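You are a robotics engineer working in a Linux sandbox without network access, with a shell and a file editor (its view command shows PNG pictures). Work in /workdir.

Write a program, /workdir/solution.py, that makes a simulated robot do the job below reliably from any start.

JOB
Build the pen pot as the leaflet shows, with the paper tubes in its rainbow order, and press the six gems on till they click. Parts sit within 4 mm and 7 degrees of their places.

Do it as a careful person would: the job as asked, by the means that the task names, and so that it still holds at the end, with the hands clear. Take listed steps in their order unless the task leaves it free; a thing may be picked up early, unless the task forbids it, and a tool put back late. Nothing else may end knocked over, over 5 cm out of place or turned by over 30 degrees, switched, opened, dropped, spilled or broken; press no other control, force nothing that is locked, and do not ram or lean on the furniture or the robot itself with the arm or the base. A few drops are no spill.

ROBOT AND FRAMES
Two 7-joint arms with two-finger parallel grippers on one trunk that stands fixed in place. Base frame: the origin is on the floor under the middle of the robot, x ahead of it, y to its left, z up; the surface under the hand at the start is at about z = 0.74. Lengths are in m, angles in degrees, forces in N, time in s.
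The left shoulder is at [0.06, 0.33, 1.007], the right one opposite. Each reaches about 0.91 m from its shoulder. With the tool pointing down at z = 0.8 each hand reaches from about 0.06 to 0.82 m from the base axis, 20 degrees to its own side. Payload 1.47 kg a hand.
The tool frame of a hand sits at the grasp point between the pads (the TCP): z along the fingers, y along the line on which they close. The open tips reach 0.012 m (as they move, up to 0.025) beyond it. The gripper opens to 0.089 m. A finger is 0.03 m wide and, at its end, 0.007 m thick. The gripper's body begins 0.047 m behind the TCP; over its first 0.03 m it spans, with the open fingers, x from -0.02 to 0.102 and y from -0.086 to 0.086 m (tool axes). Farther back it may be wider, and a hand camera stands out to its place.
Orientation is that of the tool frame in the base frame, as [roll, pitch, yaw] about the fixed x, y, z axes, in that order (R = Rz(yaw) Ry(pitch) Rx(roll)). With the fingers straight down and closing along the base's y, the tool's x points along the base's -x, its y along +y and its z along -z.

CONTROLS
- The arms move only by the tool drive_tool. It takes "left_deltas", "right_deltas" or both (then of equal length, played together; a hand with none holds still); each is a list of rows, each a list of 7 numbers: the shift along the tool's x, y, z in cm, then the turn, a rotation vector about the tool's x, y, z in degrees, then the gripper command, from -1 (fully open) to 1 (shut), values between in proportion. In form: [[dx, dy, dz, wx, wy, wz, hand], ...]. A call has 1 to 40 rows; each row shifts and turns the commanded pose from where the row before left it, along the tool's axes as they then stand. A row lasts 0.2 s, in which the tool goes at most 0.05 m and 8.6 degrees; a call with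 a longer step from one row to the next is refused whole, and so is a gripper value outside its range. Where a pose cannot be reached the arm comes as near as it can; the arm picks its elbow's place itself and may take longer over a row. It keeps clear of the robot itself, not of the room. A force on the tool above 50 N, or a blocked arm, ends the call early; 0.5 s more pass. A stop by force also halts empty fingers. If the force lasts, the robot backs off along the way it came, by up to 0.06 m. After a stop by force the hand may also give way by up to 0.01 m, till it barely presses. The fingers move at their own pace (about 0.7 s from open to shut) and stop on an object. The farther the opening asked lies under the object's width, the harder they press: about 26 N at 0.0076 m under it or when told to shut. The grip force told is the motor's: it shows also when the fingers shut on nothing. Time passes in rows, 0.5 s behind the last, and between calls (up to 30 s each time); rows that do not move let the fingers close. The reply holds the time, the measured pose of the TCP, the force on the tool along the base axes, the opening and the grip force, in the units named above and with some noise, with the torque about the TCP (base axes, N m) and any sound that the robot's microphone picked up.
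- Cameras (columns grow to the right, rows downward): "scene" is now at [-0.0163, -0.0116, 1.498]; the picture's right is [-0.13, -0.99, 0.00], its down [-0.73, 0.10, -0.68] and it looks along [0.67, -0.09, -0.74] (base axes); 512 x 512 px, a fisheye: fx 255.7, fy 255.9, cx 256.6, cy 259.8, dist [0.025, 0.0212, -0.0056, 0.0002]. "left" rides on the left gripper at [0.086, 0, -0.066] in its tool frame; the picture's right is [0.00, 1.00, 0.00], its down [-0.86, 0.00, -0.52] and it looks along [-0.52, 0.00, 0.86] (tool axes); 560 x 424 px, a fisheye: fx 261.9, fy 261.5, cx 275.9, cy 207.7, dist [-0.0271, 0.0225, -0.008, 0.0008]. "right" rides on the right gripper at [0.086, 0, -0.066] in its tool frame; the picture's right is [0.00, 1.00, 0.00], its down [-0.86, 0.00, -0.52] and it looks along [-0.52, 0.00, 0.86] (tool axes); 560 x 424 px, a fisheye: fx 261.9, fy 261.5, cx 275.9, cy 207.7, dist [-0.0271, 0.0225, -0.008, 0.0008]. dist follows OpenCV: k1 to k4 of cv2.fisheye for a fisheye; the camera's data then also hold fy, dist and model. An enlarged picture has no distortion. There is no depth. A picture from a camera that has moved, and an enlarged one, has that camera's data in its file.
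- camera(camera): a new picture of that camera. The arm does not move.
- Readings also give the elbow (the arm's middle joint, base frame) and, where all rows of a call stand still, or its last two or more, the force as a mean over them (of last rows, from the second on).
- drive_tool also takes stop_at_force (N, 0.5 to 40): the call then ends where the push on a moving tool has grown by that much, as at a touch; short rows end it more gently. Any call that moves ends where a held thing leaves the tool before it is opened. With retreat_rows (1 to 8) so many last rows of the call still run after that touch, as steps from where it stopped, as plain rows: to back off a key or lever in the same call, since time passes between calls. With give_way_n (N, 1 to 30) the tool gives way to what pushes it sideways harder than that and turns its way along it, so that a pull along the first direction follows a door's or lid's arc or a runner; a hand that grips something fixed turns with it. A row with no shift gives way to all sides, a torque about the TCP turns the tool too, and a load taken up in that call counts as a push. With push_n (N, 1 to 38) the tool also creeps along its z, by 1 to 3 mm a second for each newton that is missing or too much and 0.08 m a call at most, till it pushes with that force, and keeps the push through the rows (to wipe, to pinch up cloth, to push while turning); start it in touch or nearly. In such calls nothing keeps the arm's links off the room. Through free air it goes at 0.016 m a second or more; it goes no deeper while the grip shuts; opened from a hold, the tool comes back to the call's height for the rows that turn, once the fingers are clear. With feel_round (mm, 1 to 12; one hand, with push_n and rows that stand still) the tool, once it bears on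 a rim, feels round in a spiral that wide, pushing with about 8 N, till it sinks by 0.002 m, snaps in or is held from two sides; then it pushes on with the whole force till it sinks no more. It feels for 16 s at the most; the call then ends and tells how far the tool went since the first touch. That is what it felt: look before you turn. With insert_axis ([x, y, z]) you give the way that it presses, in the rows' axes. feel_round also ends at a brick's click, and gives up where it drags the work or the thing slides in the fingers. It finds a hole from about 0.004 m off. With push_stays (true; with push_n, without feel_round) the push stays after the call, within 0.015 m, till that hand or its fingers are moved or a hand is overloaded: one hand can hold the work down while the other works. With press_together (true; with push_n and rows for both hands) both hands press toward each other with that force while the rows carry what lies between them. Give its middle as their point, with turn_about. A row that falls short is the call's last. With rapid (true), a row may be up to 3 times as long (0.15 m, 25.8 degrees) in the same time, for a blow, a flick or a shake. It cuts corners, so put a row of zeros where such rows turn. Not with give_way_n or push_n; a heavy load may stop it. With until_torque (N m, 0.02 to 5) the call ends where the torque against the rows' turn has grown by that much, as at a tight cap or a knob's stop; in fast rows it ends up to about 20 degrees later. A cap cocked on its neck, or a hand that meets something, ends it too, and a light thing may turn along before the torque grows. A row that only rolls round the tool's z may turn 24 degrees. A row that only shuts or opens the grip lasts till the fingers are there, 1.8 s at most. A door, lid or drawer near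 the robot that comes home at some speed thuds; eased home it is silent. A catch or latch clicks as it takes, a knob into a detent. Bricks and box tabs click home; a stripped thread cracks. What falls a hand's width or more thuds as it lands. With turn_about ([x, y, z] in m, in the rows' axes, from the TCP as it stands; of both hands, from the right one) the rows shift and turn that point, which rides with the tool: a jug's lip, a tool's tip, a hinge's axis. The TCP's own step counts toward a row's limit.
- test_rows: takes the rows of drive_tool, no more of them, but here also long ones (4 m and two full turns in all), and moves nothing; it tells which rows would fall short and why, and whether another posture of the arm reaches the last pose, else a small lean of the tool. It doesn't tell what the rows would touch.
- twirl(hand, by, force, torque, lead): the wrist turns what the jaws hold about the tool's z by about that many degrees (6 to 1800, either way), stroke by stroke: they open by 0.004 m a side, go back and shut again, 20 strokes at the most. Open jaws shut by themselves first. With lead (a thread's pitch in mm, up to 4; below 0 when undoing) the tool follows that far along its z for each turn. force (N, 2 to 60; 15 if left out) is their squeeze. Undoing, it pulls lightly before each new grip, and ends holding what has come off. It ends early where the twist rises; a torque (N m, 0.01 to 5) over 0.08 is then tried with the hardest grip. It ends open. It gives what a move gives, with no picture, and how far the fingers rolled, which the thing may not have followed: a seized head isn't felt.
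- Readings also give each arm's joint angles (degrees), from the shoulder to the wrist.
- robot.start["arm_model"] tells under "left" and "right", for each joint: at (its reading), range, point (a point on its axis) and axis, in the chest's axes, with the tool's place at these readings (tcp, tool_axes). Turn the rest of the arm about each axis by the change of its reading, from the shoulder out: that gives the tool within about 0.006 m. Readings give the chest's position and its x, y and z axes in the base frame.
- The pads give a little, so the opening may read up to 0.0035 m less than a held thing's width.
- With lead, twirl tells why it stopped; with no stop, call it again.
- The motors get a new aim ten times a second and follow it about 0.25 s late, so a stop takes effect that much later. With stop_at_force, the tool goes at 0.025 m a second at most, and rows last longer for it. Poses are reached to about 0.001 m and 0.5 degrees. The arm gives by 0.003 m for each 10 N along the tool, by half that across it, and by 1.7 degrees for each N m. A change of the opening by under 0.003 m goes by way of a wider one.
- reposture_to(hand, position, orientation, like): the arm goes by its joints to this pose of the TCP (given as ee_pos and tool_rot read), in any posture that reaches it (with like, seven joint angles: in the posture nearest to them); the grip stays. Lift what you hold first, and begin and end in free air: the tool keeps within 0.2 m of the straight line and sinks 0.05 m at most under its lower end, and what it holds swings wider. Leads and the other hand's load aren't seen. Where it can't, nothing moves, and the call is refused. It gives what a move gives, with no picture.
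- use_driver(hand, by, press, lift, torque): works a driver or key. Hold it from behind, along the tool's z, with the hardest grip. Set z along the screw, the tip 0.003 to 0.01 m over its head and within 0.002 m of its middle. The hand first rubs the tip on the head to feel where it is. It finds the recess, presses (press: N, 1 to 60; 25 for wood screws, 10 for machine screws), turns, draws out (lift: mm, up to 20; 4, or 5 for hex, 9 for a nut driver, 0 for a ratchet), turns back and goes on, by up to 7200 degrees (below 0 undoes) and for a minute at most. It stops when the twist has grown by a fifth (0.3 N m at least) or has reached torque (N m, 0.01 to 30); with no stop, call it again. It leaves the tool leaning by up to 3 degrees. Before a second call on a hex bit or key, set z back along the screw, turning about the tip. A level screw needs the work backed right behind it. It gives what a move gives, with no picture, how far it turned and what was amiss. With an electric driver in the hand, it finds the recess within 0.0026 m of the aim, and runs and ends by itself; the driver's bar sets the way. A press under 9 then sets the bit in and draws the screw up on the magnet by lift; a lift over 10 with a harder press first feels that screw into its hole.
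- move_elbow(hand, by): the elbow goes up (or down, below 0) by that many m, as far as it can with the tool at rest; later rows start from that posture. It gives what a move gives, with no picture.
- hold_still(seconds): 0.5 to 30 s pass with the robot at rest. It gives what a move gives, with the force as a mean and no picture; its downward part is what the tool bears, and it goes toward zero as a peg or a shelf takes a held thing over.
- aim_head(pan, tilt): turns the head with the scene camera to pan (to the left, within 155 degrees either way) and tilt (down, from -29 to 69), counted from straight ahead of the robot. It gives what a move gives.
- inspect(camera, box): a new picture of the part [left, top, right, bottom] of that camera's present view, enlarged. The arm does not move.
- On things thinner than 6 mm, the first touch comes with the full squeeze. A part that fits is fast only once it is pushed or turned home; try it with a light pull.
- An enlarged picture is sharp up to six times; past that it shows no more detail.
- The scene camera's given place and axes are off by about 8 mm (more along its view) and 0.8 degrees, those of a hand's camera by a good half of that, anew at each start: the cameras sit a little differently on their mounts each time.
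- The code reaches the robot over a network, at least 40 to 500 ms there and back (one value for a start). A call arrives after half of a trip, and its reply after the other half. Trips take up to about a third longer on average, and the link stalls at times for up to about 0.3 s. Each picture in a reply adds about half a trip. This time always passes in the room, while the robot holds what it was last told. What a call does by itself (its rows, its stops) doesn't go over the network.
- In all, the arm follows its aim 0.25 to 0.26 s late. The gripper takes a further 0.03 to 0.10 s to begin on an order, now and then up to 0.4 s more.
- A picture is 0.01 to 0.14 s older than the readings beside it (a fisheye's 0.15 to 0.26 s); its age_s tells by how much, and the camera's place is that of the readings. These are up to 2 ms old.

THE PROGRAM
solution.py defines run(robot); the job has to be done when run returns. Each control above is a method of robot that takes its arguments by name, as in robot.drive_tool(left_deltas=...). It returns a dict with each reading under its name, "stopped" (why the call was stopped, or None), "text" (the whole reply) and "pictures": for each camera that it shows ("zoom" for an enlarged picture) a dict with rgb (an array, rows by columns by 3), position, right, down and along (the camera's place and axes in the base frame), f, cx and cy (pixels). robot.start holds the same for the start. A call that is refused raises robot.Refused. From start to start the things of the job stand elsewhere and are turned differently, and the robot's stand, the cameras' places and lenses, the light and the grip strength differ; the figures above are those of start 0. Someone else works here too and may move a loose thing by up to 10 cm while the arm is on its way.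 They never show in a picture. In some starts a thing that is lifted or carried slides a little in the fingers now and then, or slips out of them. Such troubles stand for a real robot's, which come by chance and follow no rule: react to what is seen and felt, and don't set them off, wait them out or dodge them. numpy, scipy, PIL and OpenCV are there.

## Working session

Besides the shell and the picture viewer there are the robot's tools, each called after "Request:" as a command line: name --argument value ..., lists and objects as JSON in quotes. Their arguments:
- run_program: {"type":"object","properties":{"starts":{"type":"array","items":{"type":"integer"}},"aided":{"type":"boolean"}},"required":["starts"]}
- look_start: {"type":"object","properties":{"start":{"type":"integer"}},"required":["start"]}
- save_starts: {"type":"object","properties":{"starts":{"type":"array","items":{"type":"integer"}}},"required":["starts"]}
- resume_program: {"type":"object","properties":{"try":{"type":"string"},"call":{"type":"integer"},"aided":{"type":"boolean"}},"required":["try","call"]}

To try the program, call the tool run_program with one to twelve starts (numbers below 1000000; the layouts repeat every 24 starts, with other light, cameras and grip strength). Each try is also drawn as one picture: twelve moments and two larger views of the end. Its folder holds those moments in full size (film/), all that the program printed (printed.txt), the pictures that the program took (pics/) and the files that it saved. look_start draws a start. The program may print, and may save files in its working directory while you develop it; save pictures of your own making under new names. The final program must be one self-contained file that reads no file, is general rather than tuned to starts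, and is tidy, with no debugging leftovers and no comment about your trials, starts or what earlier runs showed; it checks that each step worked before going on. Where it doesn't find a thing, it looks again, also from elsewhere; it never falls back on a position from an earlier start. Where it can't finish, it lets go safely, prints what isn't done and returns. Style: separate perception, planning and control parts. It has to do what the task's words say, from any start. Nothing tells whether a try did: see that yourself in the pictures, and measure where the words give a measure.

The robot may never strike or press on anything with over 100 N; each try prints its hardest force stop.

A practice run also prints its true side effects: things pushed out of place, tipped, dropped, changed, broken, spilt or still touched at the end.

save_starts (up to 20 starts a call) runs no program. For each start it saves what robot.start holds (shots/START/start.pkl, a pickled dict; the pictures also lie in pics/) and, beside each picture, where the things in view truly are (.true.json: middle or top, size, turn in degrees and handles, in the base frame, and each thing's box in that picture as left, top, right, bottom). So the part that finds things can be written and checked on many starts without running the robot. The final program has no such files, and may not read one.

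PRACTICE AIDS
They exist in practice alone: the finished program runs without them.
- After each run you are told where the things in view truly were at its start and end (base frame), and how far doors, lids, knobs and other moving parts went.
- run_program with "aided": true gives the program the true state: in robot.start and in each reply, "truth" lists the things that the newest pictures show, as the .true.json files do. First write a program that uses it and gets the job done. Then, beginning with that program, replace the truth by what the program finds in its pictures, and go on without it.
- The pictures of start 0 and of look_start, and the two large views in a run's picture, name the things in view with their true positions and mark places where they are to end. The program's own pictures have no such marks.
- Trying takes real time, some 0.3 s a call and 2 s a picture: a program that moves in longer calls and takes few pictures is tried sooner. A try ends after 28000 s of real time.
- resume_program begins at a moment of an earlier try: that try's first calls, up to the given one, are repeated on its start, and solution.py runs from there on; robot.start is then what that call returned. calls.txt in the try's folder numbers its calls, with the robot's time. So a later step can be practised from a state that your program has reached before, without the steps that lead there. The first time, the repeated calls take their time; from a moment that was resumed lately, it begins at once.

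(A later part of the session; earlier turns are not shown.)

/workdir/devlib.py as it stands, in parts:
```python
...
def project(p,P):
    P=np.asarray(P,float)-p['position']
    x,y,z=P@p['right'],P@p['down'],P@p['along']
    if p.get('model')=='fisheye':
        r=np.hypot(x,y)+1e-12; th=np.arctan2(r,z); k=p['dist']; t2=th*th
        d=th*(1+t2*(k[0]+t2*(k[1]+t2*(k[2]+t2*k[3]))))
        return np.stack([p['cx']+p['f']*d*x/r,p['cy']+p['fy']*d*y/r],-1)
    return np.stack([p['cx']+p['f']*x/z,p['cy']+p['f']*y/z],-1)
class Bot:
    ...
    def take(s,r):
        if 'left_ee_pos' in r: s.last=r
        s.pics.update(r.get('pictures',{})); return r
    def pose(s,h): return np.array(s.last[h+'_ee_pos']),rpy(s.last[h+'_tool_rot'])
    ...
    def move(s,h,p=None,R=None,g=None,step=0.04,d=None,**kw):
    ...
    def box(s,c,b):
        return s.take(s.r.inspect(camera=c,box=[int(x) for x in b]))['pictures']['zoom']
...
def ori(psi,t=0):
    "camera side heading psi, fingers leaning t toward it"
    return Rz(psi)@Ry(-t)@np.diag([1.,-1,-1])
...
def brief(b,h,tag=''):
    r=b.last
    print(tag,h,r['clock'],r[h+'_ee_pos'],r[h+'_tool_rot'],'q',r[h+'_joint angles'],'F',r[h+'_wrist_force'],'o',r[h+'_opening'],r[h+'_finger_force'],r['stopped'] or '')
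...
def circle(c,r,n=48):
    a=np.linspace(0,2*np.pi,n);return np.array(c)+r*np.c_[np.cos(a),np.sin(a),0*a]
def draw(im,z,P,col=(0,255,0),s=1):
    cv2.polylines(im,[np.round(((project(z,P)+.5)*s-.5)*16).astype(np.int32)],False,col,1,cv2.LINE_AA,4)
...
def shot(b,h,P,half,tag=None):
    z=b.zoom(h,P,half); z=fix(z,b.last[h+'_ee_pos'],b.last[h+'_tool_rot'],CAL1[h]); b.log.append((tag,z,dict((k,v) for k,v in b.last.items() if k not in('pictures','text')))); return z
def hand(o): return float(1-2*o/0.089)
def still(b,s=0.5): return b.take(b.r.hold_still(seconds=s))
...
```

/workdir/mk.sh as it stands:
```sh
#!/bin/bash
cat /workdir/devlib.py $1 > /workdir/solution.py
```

Request:
run_program --starts '[1]'

```text
start 1: the program ran to its end; ended at 104 s after 101 calls; force stops 0; side effects: none; picture: runs/006_start1/film.png
truly, at the start (base frame, m): paper tube middle [0.64, 0.15, 0.795], turned -90.0 degrees; paper tube middle [0.64, -0.195, 0.795], turned -90.0 degrees; paper tube middle [0.71, 0.085, 0.795], turned -90.0 degrees; paper tube middle [0.71, -0.26, 0.795], turned -90.0 degrees; paper tube middle [0.71, 0.215, 0.795], turned -90.0 degrees; paper tube middle [0.64, -0.325, 0.795], turned -90.0 degrees; paper tube middle [0.71, -0.195, 0.795], turned -90.0 degrees; paper tube middle [0.71, 0.15, 0.795], turned -90.0 degrees; paper tube middle [0.64, -0.26, 0.795], turned -90.0 degrees; paper tube middle [0.64, 0.085, 0.795], turned -90.0 degrees; paper tube middle [0.71, -0.325, 0.795], turned -90.0 degrees; paper tube middle [0.64, 0.215, 0.795], turned -90.0 degrees; card liner middle [0.658, 0.299, 0.795], turned 9.0 degrees; stud collar middle [0.51, 0.224, 0.76], turned -80.0 degrees; press-on gem middle [0.547, 0.005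, 0.754], turned -35.0 degrees; press-on gem middle [0.538, -0.027, 0.754], turned -94.0 degrees
truly, at the end (base frame, m): paper tube middle [0.64, 0.15, 0.795], turned -90.0 degrees; paper tube middle [0.661, -0.081, 0.807], turned -94.0 degrees; paper tube middle [0.71, 0.085, 0.795], turned -90.0 degrees; paper tube middle [0.71, -0.26, 0.795], turned -90.0 degrees; paper tube middle [0.71, 0.215, 0.795], turned -90.0 degrees; paper tube middle [0.64, -0.325, 0.795], turned -90.0 degrees; paper tube middle [0.646, -0.085, 0.807], turned -91.0 degrees; paper tube middle [0.71, 0.15, 0.795], turned -90.0 degrees; paper tube middle [0.672, -0.07, 0.807], turned -86.0 degrees; paper tube middle [0.64, 0.085, 0.795], turned -90.0 degrees; paper tube middle [0.71, -0.325, 0.795], turned -90.0 degrees; paper tube middle [0.64, 0.215, 0.795], turned -90.0 degrees; card liner middle [0.658, 0.299, 0.795], turned 9.0 degrees; stud collar middle [0.51, 0.224, 0.76], turned -80.0 degrees; press-on gem middle [0.547, 0.005, 0.754], turned -35.0 degrees; press-on gem middle [0.538, -0.027, 0.754], turned -94.0 degrees
ints allow a turn about the tool's z of: [160.0, -220.0]"]
in right 62.7 [0.6599, -0.0803, 0.8836] [179.9, -0.2, -0.2] q [11.1, 41.2, 17.2, 73.6, -12.4, 66.8, 29.3] F [0.3, -0.6, -1.3] o 0.0144 25.0 
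["right joints allow a turn about the tool's z of: [160.0, -220.0]"]
["right joints allow a turn about the tool's z of: [160.0, -220.0]"]
open right 64.8 [0.6599, -0.0804, 0.8841] [179.8, 0.1, -0.2] q [11.2, 41.4, 17.2, 73.0, -12.3, 67.4, 29.3] F [-0.4, -0.6, 0.2] o 0.0215 0.2 
push right 71.0 [0.6606, -0.0801, 0.8793] [-179.6, -0.2, -0.2] q [11.0, 41.4, 17.1, 74.0, -11.9, 66.0, 29.0] F [-0.5, -0.5, 6.7] o 0.0 18.5 
["right joints allow a turn about the tool's z of: [160.0, -220.0]"]
at right 78.5 [0.6365, -0.2596, 0.8585] [-179.9, -25.1, -0.2] q [-2.1, 17.3, 8.4, 124.3, -19.5, 14.3, 23.4] F [0.1, -0.5, 0.9] o 0.04 0.1 
shut right 79.7 [0.6364, -0.2594, 0.8584] [-179.9, -25.1, -0.2] q [-2.1, 17.3, 8.4, 124.3, -19.5, 14.3, 23.4] F [0.3, -0.8, 0.0] o 0.0147 24.5 
shut right 80.9 [0.6364, -0.2594, 0.8584] [-179.9, -25.1, -0.2] q [-2.1, 17.3, 8.4, 124.3, -19.5, 14.3, 23.4] F [0.0, -0.8, 0.9] o 0.0147 24.6 
lift right 83.2 [0.6358, -0.2592, 0.889] [-179.9, -25.1, -0.2] q [-3.7, 13.6, 10.7, 123.7, -16.0, 18.6, 20.4] F [-0.2, 0.6, -0.6] o 0.0147 24.9 
over right 90.4 [0.6667, -0.071, 0.8967] [-180.0, -25.0, -0.3] q [12.8, 27.6, 14.1, 100.3, -31.2, 33.3, 47.6] F [-0.4, 0.1, 0.3] o 0.0147 25.3 
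[ 0.66723483 -0.0695      0.8972199 ]
in right 91.8 [0.667, -0.0697, 0.8923] [-180.0, -25.1, 0.2] q [12.8, 28.0, 14.0, 100.5, -31.5, 32.5, 47.5] F [0.6, 0.4, -0.7] o 0.0147 25.1 
["right joints allow a turn about the tool's z of: [180.0, -240.0]"]
in right 93.0 [0.6676, -0.0695, 0.8883] [179.9, -25.0, 0.3] q [12.9, 28.5, 13.8, 100.3, -31.6, 32.4, 47.6] F [0.1, 0.1, 0.2] o 0.0147 24.6 
["right joints allow a turn about the tool's z of: [180.0, -240.0]"]
in right 94.0 [0.6675, -0.0698, 0.8849] [-180.0, -25.0, -0.3] q [13.3, 28.8, 13.4, 100.4, -32.0, 32.1, 48.5] F [0.0, 0.2, -0.3] o 0.0147 24.7 
["right joints allow a turn about the tool's z of: [180.0, -240.0]"]
["right joints allow a turn about the tool's z of: [180.0, -240.0]"]
open right 96.1 [0.6674, -0.0699, 0.8849] [-180.0, -25.0, -0.3] q [13.3, 28.8, 13.4, 100.4, -32.0, 32.1, 48.5] F [0.1, 0.9, -0.1] o 0.0218 0.0 
push right 103.0 [0.6707, -0.0697, 0.8793] [-179.9, 0.0, -0.2] q [11.0, 45.6, 19.7, 67.4, -14.9, 69.3, 30.6] F [-0.8, -0.5, 5.6] o 0.0001 18.8 
["right joints allow a turn about the tool's z of: [160.0, -220.0]"]
```

```bash
cd /workdir; cat > showlog.py <<'E'
import sys,pickle,cv2,numpy as np,os
log=pickle.load(open(sys.argv[1]+'/log.pkl','rb')); cols=int(sys.argv[2]); s=float(sys.argv[3])
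sel=[int(a) for a in sys.argv[4:]] or range(len(log))
ims=[]
for k in sel:
    tag,z,r=log[k]
    im=np.zeros((560,560,3),np.uint8); a=z['rgb'][:,:,::-1]; im[:a.shape[0],:a.shape[1]]=a
    cv2.putText(im,f'{k} {tag}',(3,22),0,0.8,(0,255,255),2); ims.append(im)
while len(ims)%cols: ims.append(ims[0]*0)
M=np.vstack([np.hstack(ims[i:i+cols]) for i in range(0,len(ims),cols)])
cv2.imwrite('v/b.png',cv2.resize(M,None,fx=s,fy=s,interpolation=cv2.INTER_AREA))
E
python3 showlog.py runs/006_start1 5 0.6; grep -v 'joints allow' runs/006_start1/printed.txt | sed 's/ q \[[^]]*\]//' | head -24; grep -i 'click\|thud' runs/006_start1/printed.txt
```

```text
at right 15.2 [0.7083, -0.1952, 0.8573] [-179.9, 0.1, 0.1] F [0.2, 0.4, 0.8] o 0.0395 0.1 
shut right 16.3 [0.7084, -0.1953, 0.8575] [-179.9, 0.1, 0.1] F [0.2, -0.3, 1.2] o 0.0144 25.0 
shut right 17.4 [0.7084, -0.1953, 0.8575] [-179.9, 0.1, 0.1] F [0.6, 0.4, 0.8] o 0.0144 25.1 
lift right 19.7 [0.7086, -0.1957, 0.888] [-179.9, 0.1, 0.0] F [-0.4, -0.3, 0.1] o 0.0144 25.4 
over right 27.2 [0.6447, -0.0836, 0.8958] [180.0, 0.0, 0.1] F [0.1, -0.9, 0.0] o 0.0144 24.9 
[ 0.645  -0.0843  0.8962]
in right 29.4 [0.6443, -0.0849, 0.8921] [-180.0, 0.0, -0.4] F [0.4, 0.3, -0.7] o 0.0144 25.2 
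in right 30.6 [0.6445, -0.085, 0.887] [180.0, 0.0, 0.1] F [-0.6, 0.1, 0.7] o 0.0144 25.3 
in right 31.6 [0.6455, -0.0839, 0.8845] [179.9, 0.1, 0.1] F [-1.2, -0.3, -0.2] o 0.0144 25.0 
open right 33.6 [0.6455, -0.084, 0.8845] [180.0, 0.1, 0.1] F [0.3, -0.2, 0.7] o 0.0211 0.0 
push right 40.4 [0.6452, -0.0834, 0.8792] [-179.9, -0.2, -0.3] F [-0.7, -0.8, 6.5] o 0.0 19.7 
at right 46.4 [0.6396, -0.1946, 0.8569] [179.9, 0.1, 0.4] F [0.3, -1.0, 0.4] o 0.0401 0.0 
shut right 47.6 [0.6397, -0.1949, 0.857] [179.9, 0.1, 0.3] F [0.2, 0.0, 0.3] o 0.0144 25.2 
shut right 48.6 [0.6397, -0.1948, 0.857] [179.9, 0.1, 0.3] F [-0.6, 0.1, -0.1] o 0.0144 25.4 
lift right 51.0 [0.6399, -0.1944, 0.8871] [180.0, 0.1, 0.3] F [0.1, -0.7, 0.2] o 0.0144 24.8 
over right 59.2 [0.6598, -0.0801, 0.896] [179.9, -0.3, -0.2] F [-1.0, 0.2, -0.1] o 0.0144 24.7 
[ 0.6598     -0.08033435  0.8962    ]
in right 60.7 [0.66, -0.0801, 0.891] [-179.7, 0.3, -0.2] F [-0.4, 0.3, 0.1] o 0.0144 25.1 
in right 61.7 [0.6601, -0.081, 0.8877] [180.0, -0.2, 0.4] F [-0.5, 0.4, 0.7] o 0.0144 25.3 
in right 62.7 [0.6599, -0.0803, 0.8836] [179.9, -0.2, -0.2] F [0.3, -0.6, -1.3] o 0.0144 25.0 
open right 64.8 [0.6599, -0.0804, 0.8841] [179.8, 0.1, -0.2] F [-0.4, -0.6, 0.2] o 0.0215 0.2 
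push right 71.0 [0.6606, -0.0801, 0.8793] [-179.6, -0.2, -0.2] F [-0.5, -0.5, 6.7] o 0.0 18.5 
at right 78.5 [0.6365, -0.2596, 0.8585] [-179.9, -25.1, -0.2] F [0.1, -0.5, 0.9] o 0.04 0.1 
shut right 79.7 [0.6364, -0.2594, 0.8584] [-179.9, -25.1, -0.2] F [0.3, -0.8, 0.0] o 0.0147 24.5 
```

View /workdir/v/b.png

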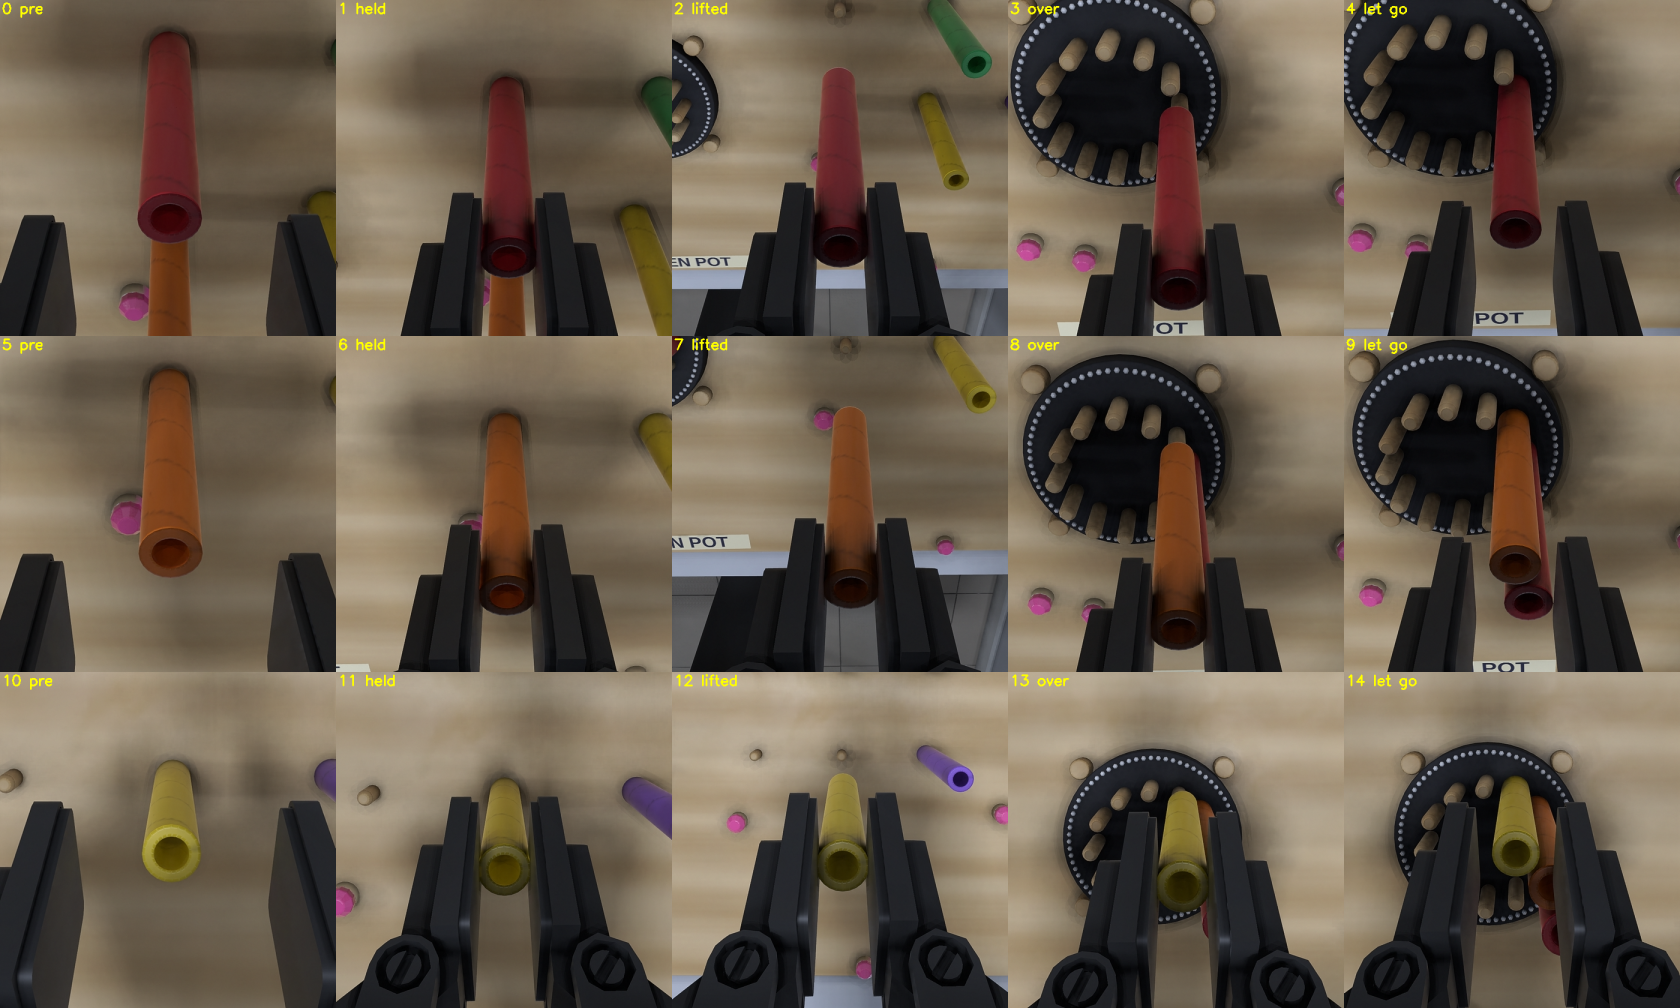

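```bash
cd /workdir; tail -2 runs/006_start1/calls.txt; cat >> devlib.py <<'E'
def shift(b,h,d,step=0.04,g=None,**kw):
    p,R=b.pose(h); return b.move(h,p+np.array(d),R,g,step,**kw)
def heard(r):
    t=[l for l in r['text'].split('\n') if not l.startswith(('left','right','chest','head p','clock'))]
    if t: print('   >>',t)
E
cat > t5.py <<'E'
def run(robot):
    robot.start.setdefault('pictures',{})
    b=Bot(robot); b.grip['right']=1
    B=np.array([0.645,-0.0547])
    L=[('right',(0.71,-0.26)),('right',(0.71,-0.325)),('right',(0.64,-0.325)),('left',(0.64,0.15)),('left',(0.71,0.15)),('left',(0.71,0.085)),('left',(0.64,0.085)),('left',(0.71,0.215)),('left',(0.64,0.215))]
    for k,(h,xy) in enumerate(L,3):
        t=0 if h=='right' else 15
        if k==6: b.move('right',[0.4,-0.42,1.05],ori(0,0),-1)
        R=ori(0 if h=='right' else -25,t); xy=np.array(xy)
        off=R@np.array([-0.006 if t else 0,0,0.0252])
        top=lambda xy,z: np.r_[xy,z-0.011]-off
        b.move(h,top(xy,0.90),R,hand(0.04)); b.move(h,top(xy,0.86),R)
        b.move(h,top(xy,0.843),R,step=0.01)
        b.move(h,g=1); brief(b,h,'shut')
        b.move(h,top(xy,0.96),R)
        a=np.radians(-90+30*k); peg=B+0.0296*np.array([np.cos(a),np.sin(a)])
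        b.move(h,top(peg,0.96),R);b.move(h,top(peg,0.955),R)
        r=b.move(h,top(peg,0.885),R,step=0.01,stop_at_force=4)
        r=b.move(h,top(peg,0.871),R,step=0.002,stop_at_force=4); brief(b,h,'in'); heard(r)
        r=b.move(h,g=hand(0.022)); heard(r)
        b.move(h,top(peg,0.91),R)
    h='left'
    for t in (25,0):
        b.move(h,[0.62,-0.04,0.92],ori(-30,t+5),-1); still(b,1); shot(b,h,[*B,0.84],100,'ring')
    for t,psi in ((25,0),(0,0),(0,90)):
        b.move(h,[0.65,0.299,0.92],ori(psi,t),-1); still(b,1); shot(b,h,[0.658,0.299,0.81],90,'liner')
    b.move(h,[0.51,0.224,0.92],ori(0,25))
    for t,psi,z in ((25,0,0.84),(0,0,.84),(0,90,.84),(-20,0,.82)):
        b.move(h,[0.51,0.224,z],ori(psi,t),-1); still(b,1); shot(b,h,[0.51,0.224,0.76],90,'collar')
    b.move(h,[0.45,0.35,1.0],ori(0,0))
    h='right'
    b.move(h,[0.538,-0.027,0.95],ori(0,0))
    for t,psi,z in ((0,-90,.81),(0,-170+10,.81)):
        b.move(h,[0.538,-0.027,z+.1],ori(psi,t),-1);b.move(h,[0.538,-0.027,z],ori(psi,t),-1); still(b,1); shot(b,h,[0.538,-0.027,0.754],45,'gem')
    b.move(h,[0.538,-0.027,0.95])
    b.move(h,[0.4,-0.42,1.05],ori(0,0),-1)
    b.take(robot.aim_head(pan=-5,tilt=50))
    z=b.box('scene',[180,170,360,330]); b.log.append(('scene',z,{}))
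    pickle.dump(b.log,open('log.pkl','wb'))
E
./mk.sh t5.py
```

```text
100 103.0 s drive_tool
101 104.0 s drive_tool
```

Request:
resume_program --try "006_start1" --call 101

```text
start 1: the program ran to its end; ended at 335 s after 153 calls; force stops 0; side effects: none; picture: runs/007_start1/film.png
truly, at the start (base frame, m): paper tube middle [0.64, 0.15, 0.795], turned -90.0 degrees; paper tube middle [0.64, -0.195, 0.795], turned -90.0 degrees; paper tube middle [0.71, 0.085, 0.795], turned -90.0 degrees; paper tube middle [0.71, -0.26, 0.795], turned -90.0 degrees; paper tube middle [0.71, 0.215, 0.795], turned -90.0 degrees; paper tube middle [0.64, -0.325, 0.795], turned -90.0 degrees; paper tube middle [0.71, -0.195, 0.795], turned -90.0 degrees; paper tube middle [0.71, 0.15, 0.795], turned -90.0 degrees; paper tube middle [0.64, -0.26, 0.795], turned -90.0 degrees; paper tube middle [0.64, 0.085, 0.795], turned -90.0 degrees; paper tube middle [0.71, -0.325, 0.795], turned -90.0 degrees; paper tube middle [0.64, 0.215, 0.795], turned -90.0 degrees; card liner middle [0.658, 0.299, 0.795], turned 9.0 degrees; stud collar middle [0.51, 0.224, 0.76], turned -80.0 degrees; press-on gem middle [0.547, 0.005, 0.754], turned -35.0 degrees; press-on gem middle [0.538, -0.027, 0.754], turned -94.0 degrees
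truly, at the end (base frame, m): paper tube middle [0.646, -0.024, 0.807], turned -92.0 degrees; paper tube middle [0.661, -0.081, 0.807], turned -94.0 degrees; paper tube middle [0.62, -0.04, 0.807], turned -99.0 degrees; paper tube middle [0.676, -0.054, 0.807], turned -89.0 degrees; paper tube middle [0.557, -0.055, 0.761], turned -108.0 degrees; paper tube middle [0.626, -0.074, 0.788], turned -46.0 degrees; paper tube middle [0.647, -0.085, 0.808], turned -89.0 degrees; paper tube middle [0.631, -0.029, 0.807], turned -99.0 degrees; paper tube middle [0.672, -0.07, 0.807], turned -85.0 degrees; paper tube middle [0.616, -0.055, 0.807], turned -100.0 degrees; paper tube middle [0.672, -0.039, 0.807], turned -90.0 degrees; paper tube middle [0.633, -0.083, 0.841], turned -90.0 degrees; card liner middle [0.658, 0.299, 0.795], turned 9.0 degrees; stud collar middle [0.51, 0.224, 0.76], turned -80.0 degrees; press-on gem middle [0.547, 0.005, 0.754], turned -35.0 degrees; press-on gem middle [0.538, -0.027, 0.754], turned -94.0 degrees
 [1.0, -1.1, 0.7] o 0.0133 24.9 
shut left 202.4 [0.7098, 0.0842, 0.857] [-179.9, -14.7, -25.1] q [7.1, 41.6, 17.9, 82.4, -15.1, 43.5, 3.8] F [0.4, -0.4, -0.1] o 0.0135 24.6 
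in left 212.7 [0.6187, -0.0399, 0.8862] [-179.9, -14.7, -25.0] q [19.6, 34.5, 18.3, 88.8, -17.8, 44.7, 19.8] F [0.6, -0.3, 0.1] o 0.0135 25.2 
shut left 221.3 [0.6395, 0.0863, 0.8572] [179.9, -14.8, -25.0] q [5.3, 29.2, 19.5, 102.9, -14.4, 35.3, 6.9] F [0.2, 1.0, -1.0] o 0.0138 24.7 
in left 230.3 [0.6141, -0.0542, 0.8854] [180.0, -15.1, -25.0] q [20.1, 35.4, 19.4, 87.8, -19.5, 44.8, 22.0] F [0.5, 0.3, -0.4] o 0.0138 24.8 
shut left 239.2 [0.7089, 0.2149, 0.8577] [180.0, -14.8, -25.0] q [-7.1, 34.9, 19.5, 93.7, -10.5, 39.1, -10.0] F [0.5, 0.7, -0.2] o 0.0139 24.6 
STOP stopped in row 8 (left hand): the force on the tool changed by as much as was asked; the commanded pose now lies on the row's line, as far along as the tool got
STOP stopped in row 3 (left hand): the force on the tool changed by as much as was asked; the commanded pose now lies on the row's line, as far along as the tool got
in left 249.8 [0.6204, -0.0688, 0.9042] [179.7, -14.7, -25.0] q [19.8, 37.7, 22.2, 81.5, -21.0, 49.9, 22.7] F [-0.1, 0.4, 0.2] o 0.0132 25.3 stopped in row 3 (left hand): the force on the tool changed by as much as was asked; the commanded pose now lies on the row's line, as far along as the tool got
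   >> ["stopped in row 3 (left hand): the force on the tool changed by as much as was asked; the commanded pose now lies on the row's line, as far along as the tool got"]
shut left 257.2 [0.6395, 0.2145, 0.8577] [179.7, -15.2, -25.0] q [-9.5, 22.8, 21.0, 112.8, -6.9, 31.3, -10.6] F [0.0, 0.7, 0.2] o 0.0138 24.4 
STOP stopped in row 7 (left hand): the force on the tool changed by as much as was asked; the commanded pose now lies on the row's line, as far along as the tool got
STOP stopped in row 4 (left hand): the force on the tool changed by as much as was asked; the commanded pose now lies on the row's line, as far along as the tool got
in left 266.6 [0.6297, -0.0797, 0.9039] [179.9, -15.0, -24.9] q [20.7, 40.8, 22.7, 76.7, -22.5, 51.8, 23.5] F [0.0, -0.2, -0.1] o 0.0138 24.8 stopped in row 4 (left hand): the force on the tool changed by as much as was asked; the commanded pose now lies on the row's line, as far along as the tool got
   >> ["stopped in row 4 (left hand): the force on the tool changed by as much as was asked; the commanded pose now lies on the row's line, as far along as the tool got"]
```

```bash
cd /workdir; d=$(ls -d runs/* | tail -1); echo $d; python3 showlog.py $d 4 0.75
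```

```text
runs/007_start1
```

View /workdir/v/b.png

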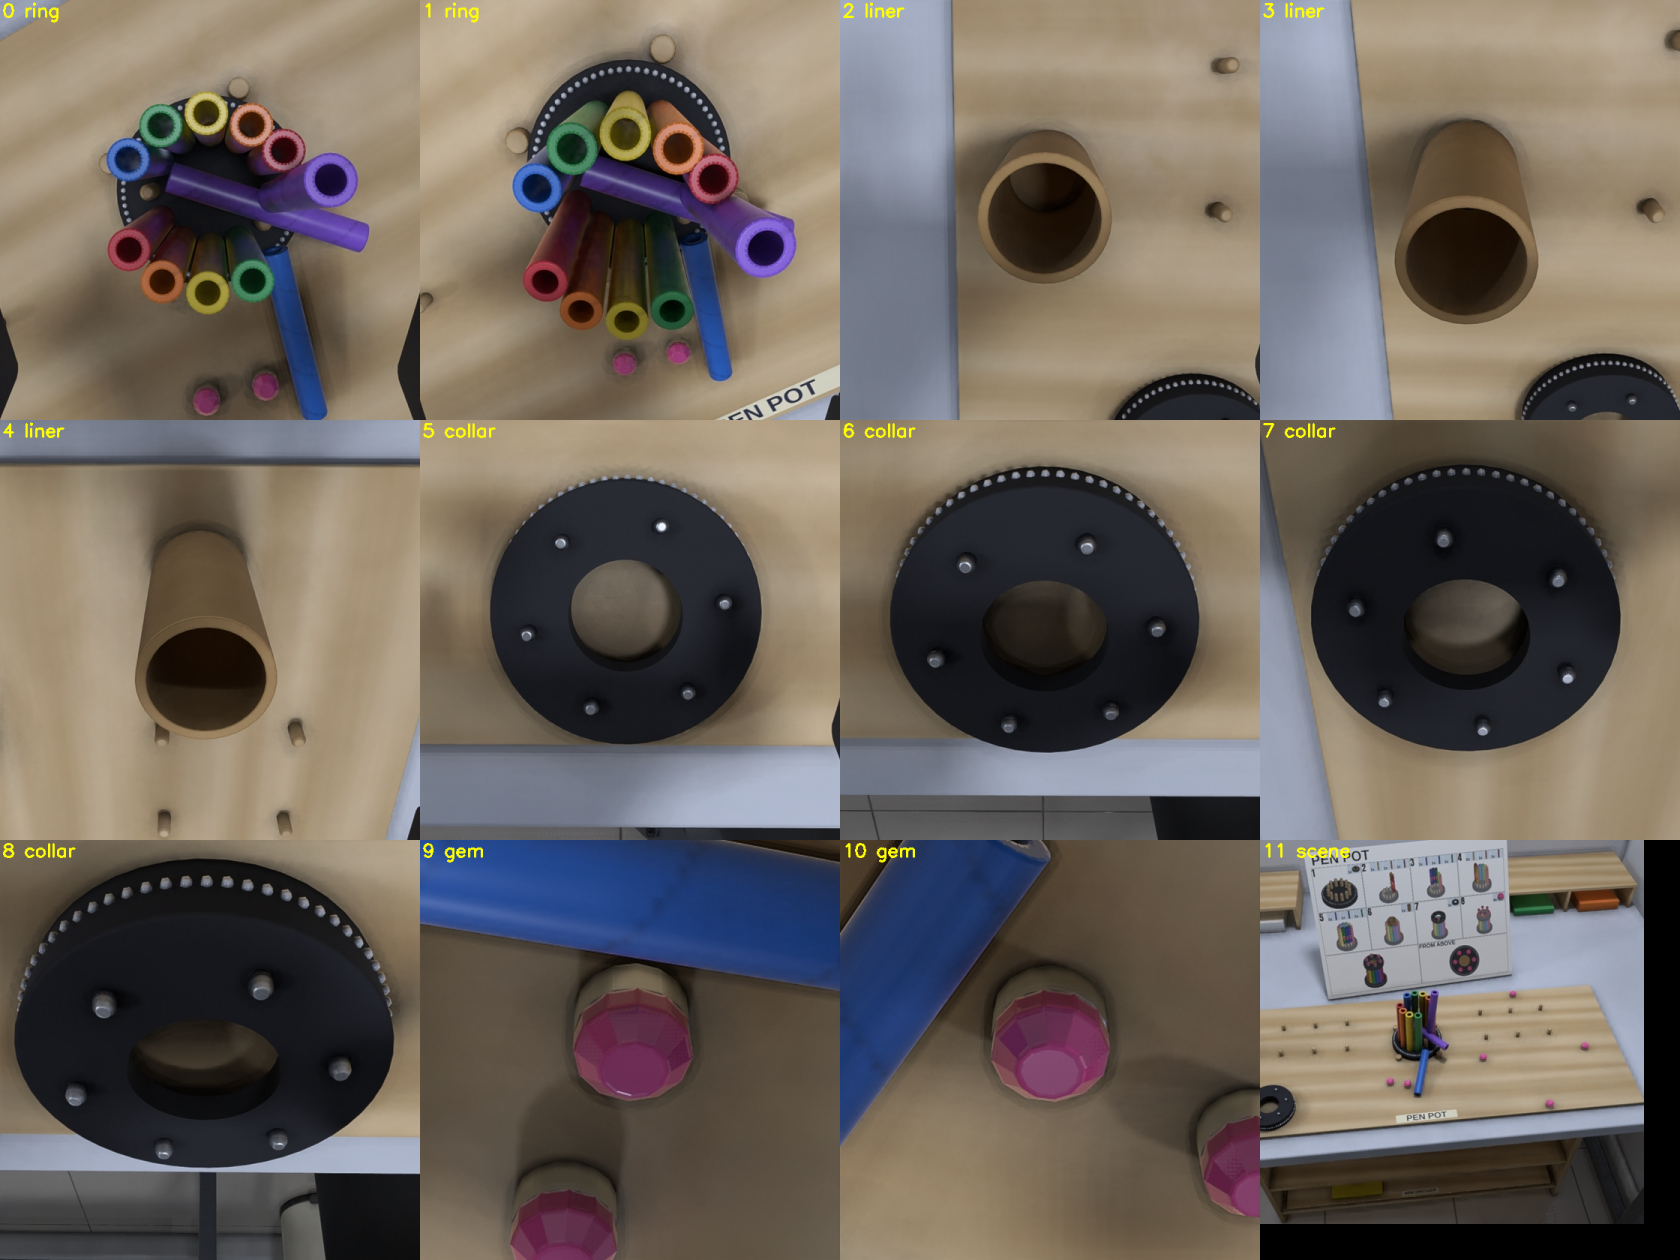

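```bash
cd /workdir; sed 's/ q \[[^]]*\]//' runs/007_start1/printed.txt | cut -c1-220 | head -12; sed -n '100,135p' runs/007_start1/calls.txt | tr '\n' ';'; ls -la --time-style=full-iso runs/007_start1 runs/006_start1 | cut -c30-
```

```text
shut right 110.8 [0.7105, -0.2598, 0.8551] [-180.0, -0.2, -0.2] F [0.5, -0.4, 0.7] o 0.0143 25.0 
in right 120.4 [0.6746, -0.0549, 0.8858] [-179.7, 0.1, 0.2] F [0.1, 0.0, 1.1] o 0.0143 25.4 
shut right 127.5 [0.709, -0.3246, 0.8547] [179.9, 0.1, 0.0] F [0.0, 0.1, -0.6] o 0.0142 25.3 
in right 137.1 [0.6705, -0.0396, 0.8855] [180.0, -0.1, 0.0] F [0.4, 0.0, 0.8] o 0.0142 24.8 
shut right 146.5 [0.6391, -0.3248, 0.8566] [-179.9, 0.2, -0.1] F [0.1, 0.0, -0.3] o 0.0145 25.1 
STOP stopped in row 2 (right hand): the force on the tool changed by as much as was asked; the commanded pose now lies on the row's line, as far along as the tool got
STOP stopped in row 3 (right hand): the force on the tool changed by as much as was asked; the commanded pose now lies on the row's line, as far along as the tool got
in right 153.4 [0.6598, -0.029, 0.9636] [-179.9, -0.4, 0.4] F [-0.2, -0.3, 1.1] o 0.0145 24.7 stopped in row 3 (right hand): the force on the tool changed by as much as was asked; the commanded pose now lies on the row's
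   >> ["stopped in row 3 (right hand): the force on the tool changed by as much as was asked; the commanded pose now lies on the row's line, as far along as the tool got"]
shut left 165.2 [0.6395, 0.1498, 0.859] [-179.8, -15.0, -25.2] F [-0.7, -0.4, 0.6] o 0.0139 25.1 
in left 174.4 [0.6437, -0.0246, 0.8854] [179.9, -15.0, -24.9] F [-0.1, 1.8, 0.6] o 0.0134 24.6 
shut left 183.2 [0.7097, 0.1499, 0.8578] [180.0, -15.0, -24.9] F [0.0, -0.1, -0.2] o 0.0141 24.8 
100 103.0 s drive_tool;101 104.0 s drive_tool;102 106.3 s drive_tool;103 107.9 s drive_tool;104 109.6 s drive_tool;105 110.8 s drive_tool;106 112.0 s drive_tool;107 113.8 s drive_tool;108 114.5 s drive_tool;109 118.0 s drive_tool;110 120.4 s drive_tool;111 121.3 s drive_tool;112 122.2 s drive_tool;113 124.3 s drive_tool;114 125.1 s drive_tool;115 126.3 s drive_tool;116 127.5 s drive_tool;117 128.8 s drive_tool;118 131.0 s drive_tool;119 131.8 s drive_tool;120 135.1 s drive_tool;121 137.1 s drive_tool;122 138.1 s drive_tool;123 139.6 s drive_tool;124 142.6 s drive_tool;125 144.3 s drive_tool;126 145.3 s drive_tool;127 146.5 s drive_tool;128 147.7 s drive_tool;129 150.0 s drive_tool;130 150.8 s drive_tool;131 152.1 s drive_tool;132 153.4 s drive_tool;133 154.4 s drive_tool;134 155.2 s drive_tool;135 159.1 s drive_tool;

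4096 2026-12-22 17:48:16.663660233 +0000 .
4096 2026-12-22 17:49:41.831656409 +0000 ..
2013 1970-01-01 00:00:00.000000000 +0000 calls.txt
4096 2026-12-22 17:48:16.655660234 +0000 film
9954 1970-01-01 00:00:00.000000000 +0000 film.png
6450 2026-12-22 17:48:03.435660827 +0000 log.pkl
4096 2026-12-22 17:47:49.999797251 +0000 pics
5342 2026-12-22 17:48:00.525088478 +0000 printed.txt
7233 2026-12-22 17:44:23.694628918 +0000 solution.py



4096 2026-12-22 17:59:35.139629764 +0000 .
4096 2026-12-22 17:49:41.831656409 +0000 ..
5450 1970-01-01 00:00:00.000000000 +0000 calls.txt
4096 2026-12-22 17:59:35.131629764 +0000 film
2805 1970-01-01 00:00:00.000000000 +0000 film.png
3584 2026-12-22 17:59:05.959631074 +0000 log.pkl
4096 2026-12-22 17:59:05.940778443 +0000 pics
4550 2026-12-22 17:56:51.097517621 +0000 printed.txt
8009 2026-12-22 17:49:41.839132812 +0000 solution.py
```

View /workdir/runs/007_start1/film.png

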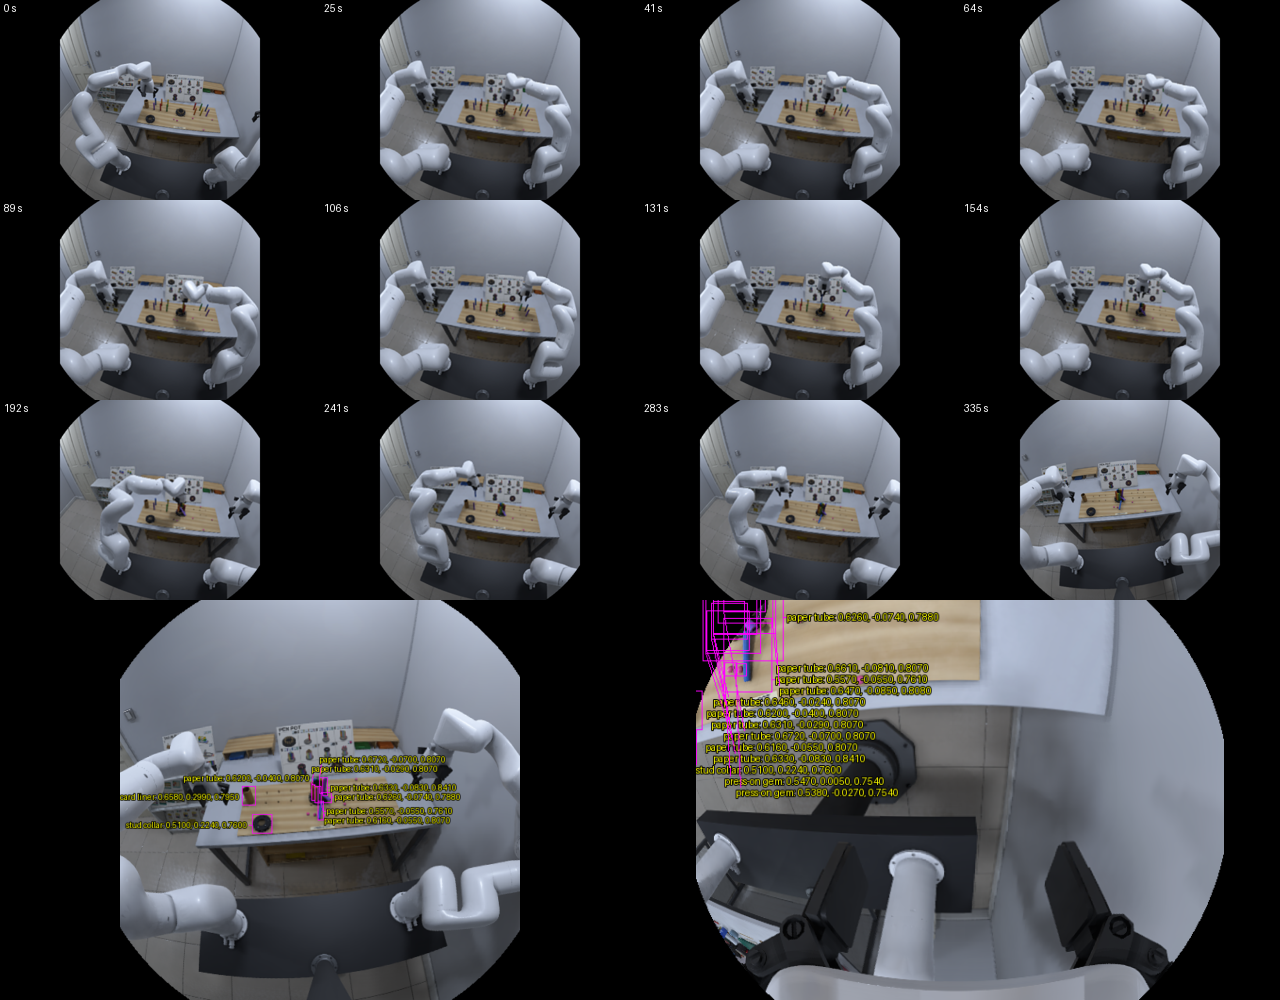

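```bash
cd /workdir; for d in runs/*; do a=$(stat -c %Y $d/solution.py); b=$(stat -c %Y $d); echo $d real $((b-a)) pics $(ls $d/pics/*.png | wc -l) $(tail -1 $d/calls.txt); done
python3 - <<'E'
import os,glob
fs=sorted(glob.glob('/workdir/runs/004_start1/pics/*.png'))
t=[os.path.getmtime(f) for f in fs]
print([(os.path.basename(f)[:-4],round(b-a,1)) for f,a,b in zip(fs[1:],t,t[1:])][:16])
E
cat > geo.py <<'E'
from devlib import *
from scipy.optimize import least_squares
from scipy.ndimage import map_coordinates
np.set_printoptions(precision=2,suppress=True,linewidth=150)
log=pickle.load(open('runs/007_start1/log.pkl','rb'))
def edges(z,P,c,w):
    uv=project(z,P); t=np.gradient(uv,axis=0); n=np.c_[t[:,1],-t[:,0]]; n/=np.linalg.norm(n,axis=1)[:,None]
    s=np.arange(-w,w+.01,.5); q=uv[:,None]+s[None,:,None]*n[:,None]
    im=np.log(cv2.GaussianBlur(z['rgb'].astype(np.float32),(0,0),1)+8)
    v=np.stack([map_coordinates(im[...,k],[q[...,1],q[...,0]],order=1) for k in range(3)],-1)
    g=np.linalg.norm(np.gradient(v,axis=1),axis=-1); i=g.argmax(1)
    return uv+s[i][:,None]*n,n,g.max(1)
def fitc(ids,x,name):
    x=np.array(x,float)
    for w in (10,5,3):
        E=[edges(log[i][1],circle(x[:3],x[3],120),x,w) for i in ids]
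        f=lambda x:np.concatenate([((project(log[i][1],circle(x[:3],x[3],120))-e)*n).sum(1) for i,(e,n,g) in zip(ids,E)])
        s=least_squares(f,x,loss='cauchy',f_scale=.7,x_scale=1e-3);x=s.x
    print(name,x*1000,np.median(abs(s.fun)));return x
fitc([2,3,4],[.658,.299,.842,.0215],'liner out')
fitc([2,3,4],[.658,.299,.842,.018],'liner in')
fitc([5,6,7,8],[.51,.224,.768,.043],'collar out')
fitc([5,6,7,8],[.51,.224,.768,.018],'collar in')
log=pickle.load(open('runs/006_start1/log.pkl','rb'))
for i,c in((0,(.71,-.195)),(5,(.64,-.195)),(10,(.64,-.26))):
    fitc([i],[*c,.843,.007],'tube out')
fitc([0,1],[.71,-.195,.843,.007],'tube out');fitc([0,1],[.71,-.195,.843,.004],'tube in')
fitc([10,11],[.64,-.26,.843,.007],'tube out');fitc([10,11],[.64,-.26,.843,.004],'tube in')
log=pickle.load(open('runs/007_start1/log.pkl','rb'))
out=[]
for i in (6,8,3,9):
    z=log[i][1]; im=cv2.resize(z['rgb'][:,:,::-1],None,fx=1.5,fy=1.5,interpolation=cv2.INTER_CUBIC);im=(255*(im/255)**0.6).astype(np.uint8)
    if i in(6,8):
        c=np.array([.51,.224])
        for r,h in((.043,.768),(.043,.748),(.018,.768),(.018,.760)): draw(im,z,circle([*c,h],r,100),(0,255,0),1.5)
        for k in range(6):
            a=np.radians(-80+60*k);q=c+.031*np.array([np.cos(a),np.sin(a)]);draw(im,z,circle([*q,.768],.0025),(0,255,0),1.5);draw(im,z,circle([*q,.772],.0015),(0,0,255),1.5)
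    elif i==3:
        for r,h in((.0215,.842),(.0215,.752),(.018,.842)): draw(im,z,circle([.658,.299,h],r,100),(0,255,0),1.5)
    else:
        for r,h in((.007,.748),(.007,.756),(.0035,.760)): draw(im,z,circle([.538,-.027,h],r,100),(0,255,0),1.5)
    out.append(im)
cv2.imwrite('v/b.png',np.vstack([np.hstack(out[:2]),np.hstack(out[2:])]))
E
python3 geo.py
```

```text
runs/002_start1 real 13 pics 6 4 1.6 s inspect
runs/003_start1 real 58 pics 27 35 26.3 s inspect
runs/004_start1 real 110 pics 33 63 74.1 s drive_tool
runs/005_start1 real 228 pics 21 108 121.9 s inspect
runs/006_start1 real 233 pics 33 101 104.0 s drive_tool
runs/007_start1 real 594 pics 23 254 334.6 s inspect
[('000_right', 0.0), ('000_scene', 0.0), ('005_scene', 0.0), ('006_zoom', 0.0), ('010_right', 0.0), ('011_zoom', 0.0), ('014_right', 0.0), ('015_zoom', 0.0), ('019_right', 0.0), ('020_zoom', 0.0), ('023_right', 0.0), ('024_zoom', 0.0), ('028_right', 0.0), ('029_zoom', 0.0), ('033_right', 0.0), ('034_zoom', 0.0)]
liner out [657.78 299.3  841.65  21.49] 0.47304167224626537
liner in [657.75 299.34 841.88  17.97] 0.4773954843052579
collar out [509.79 224.21 766.37  43.66] 0.5152496207026731
collar in [509.75 224.22 766.86  18.4 ] 0.5072990132590744
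tube out [ 792.05 -193.55  944.17    0.1 ] 0.45312024903716963
tube out [ 720.35 -193.09  943.74    0.24] 0.07386827494698292
tube out [ 684.4  -260.05  975.45    0.06] 0.5519222026735681
tube out [ 709.63 -194.08  842.73    7.09] 0.7535031598229451
tube in [ 710.91 -194.08  844.47    4.13] 0.5350287837332728
tube out [ 639.33 -259.27  842.58    6.93] 0.8302769105680885
tube in [ 640.34 -259.48  844.96    4.13] 0.5480318651165331
```

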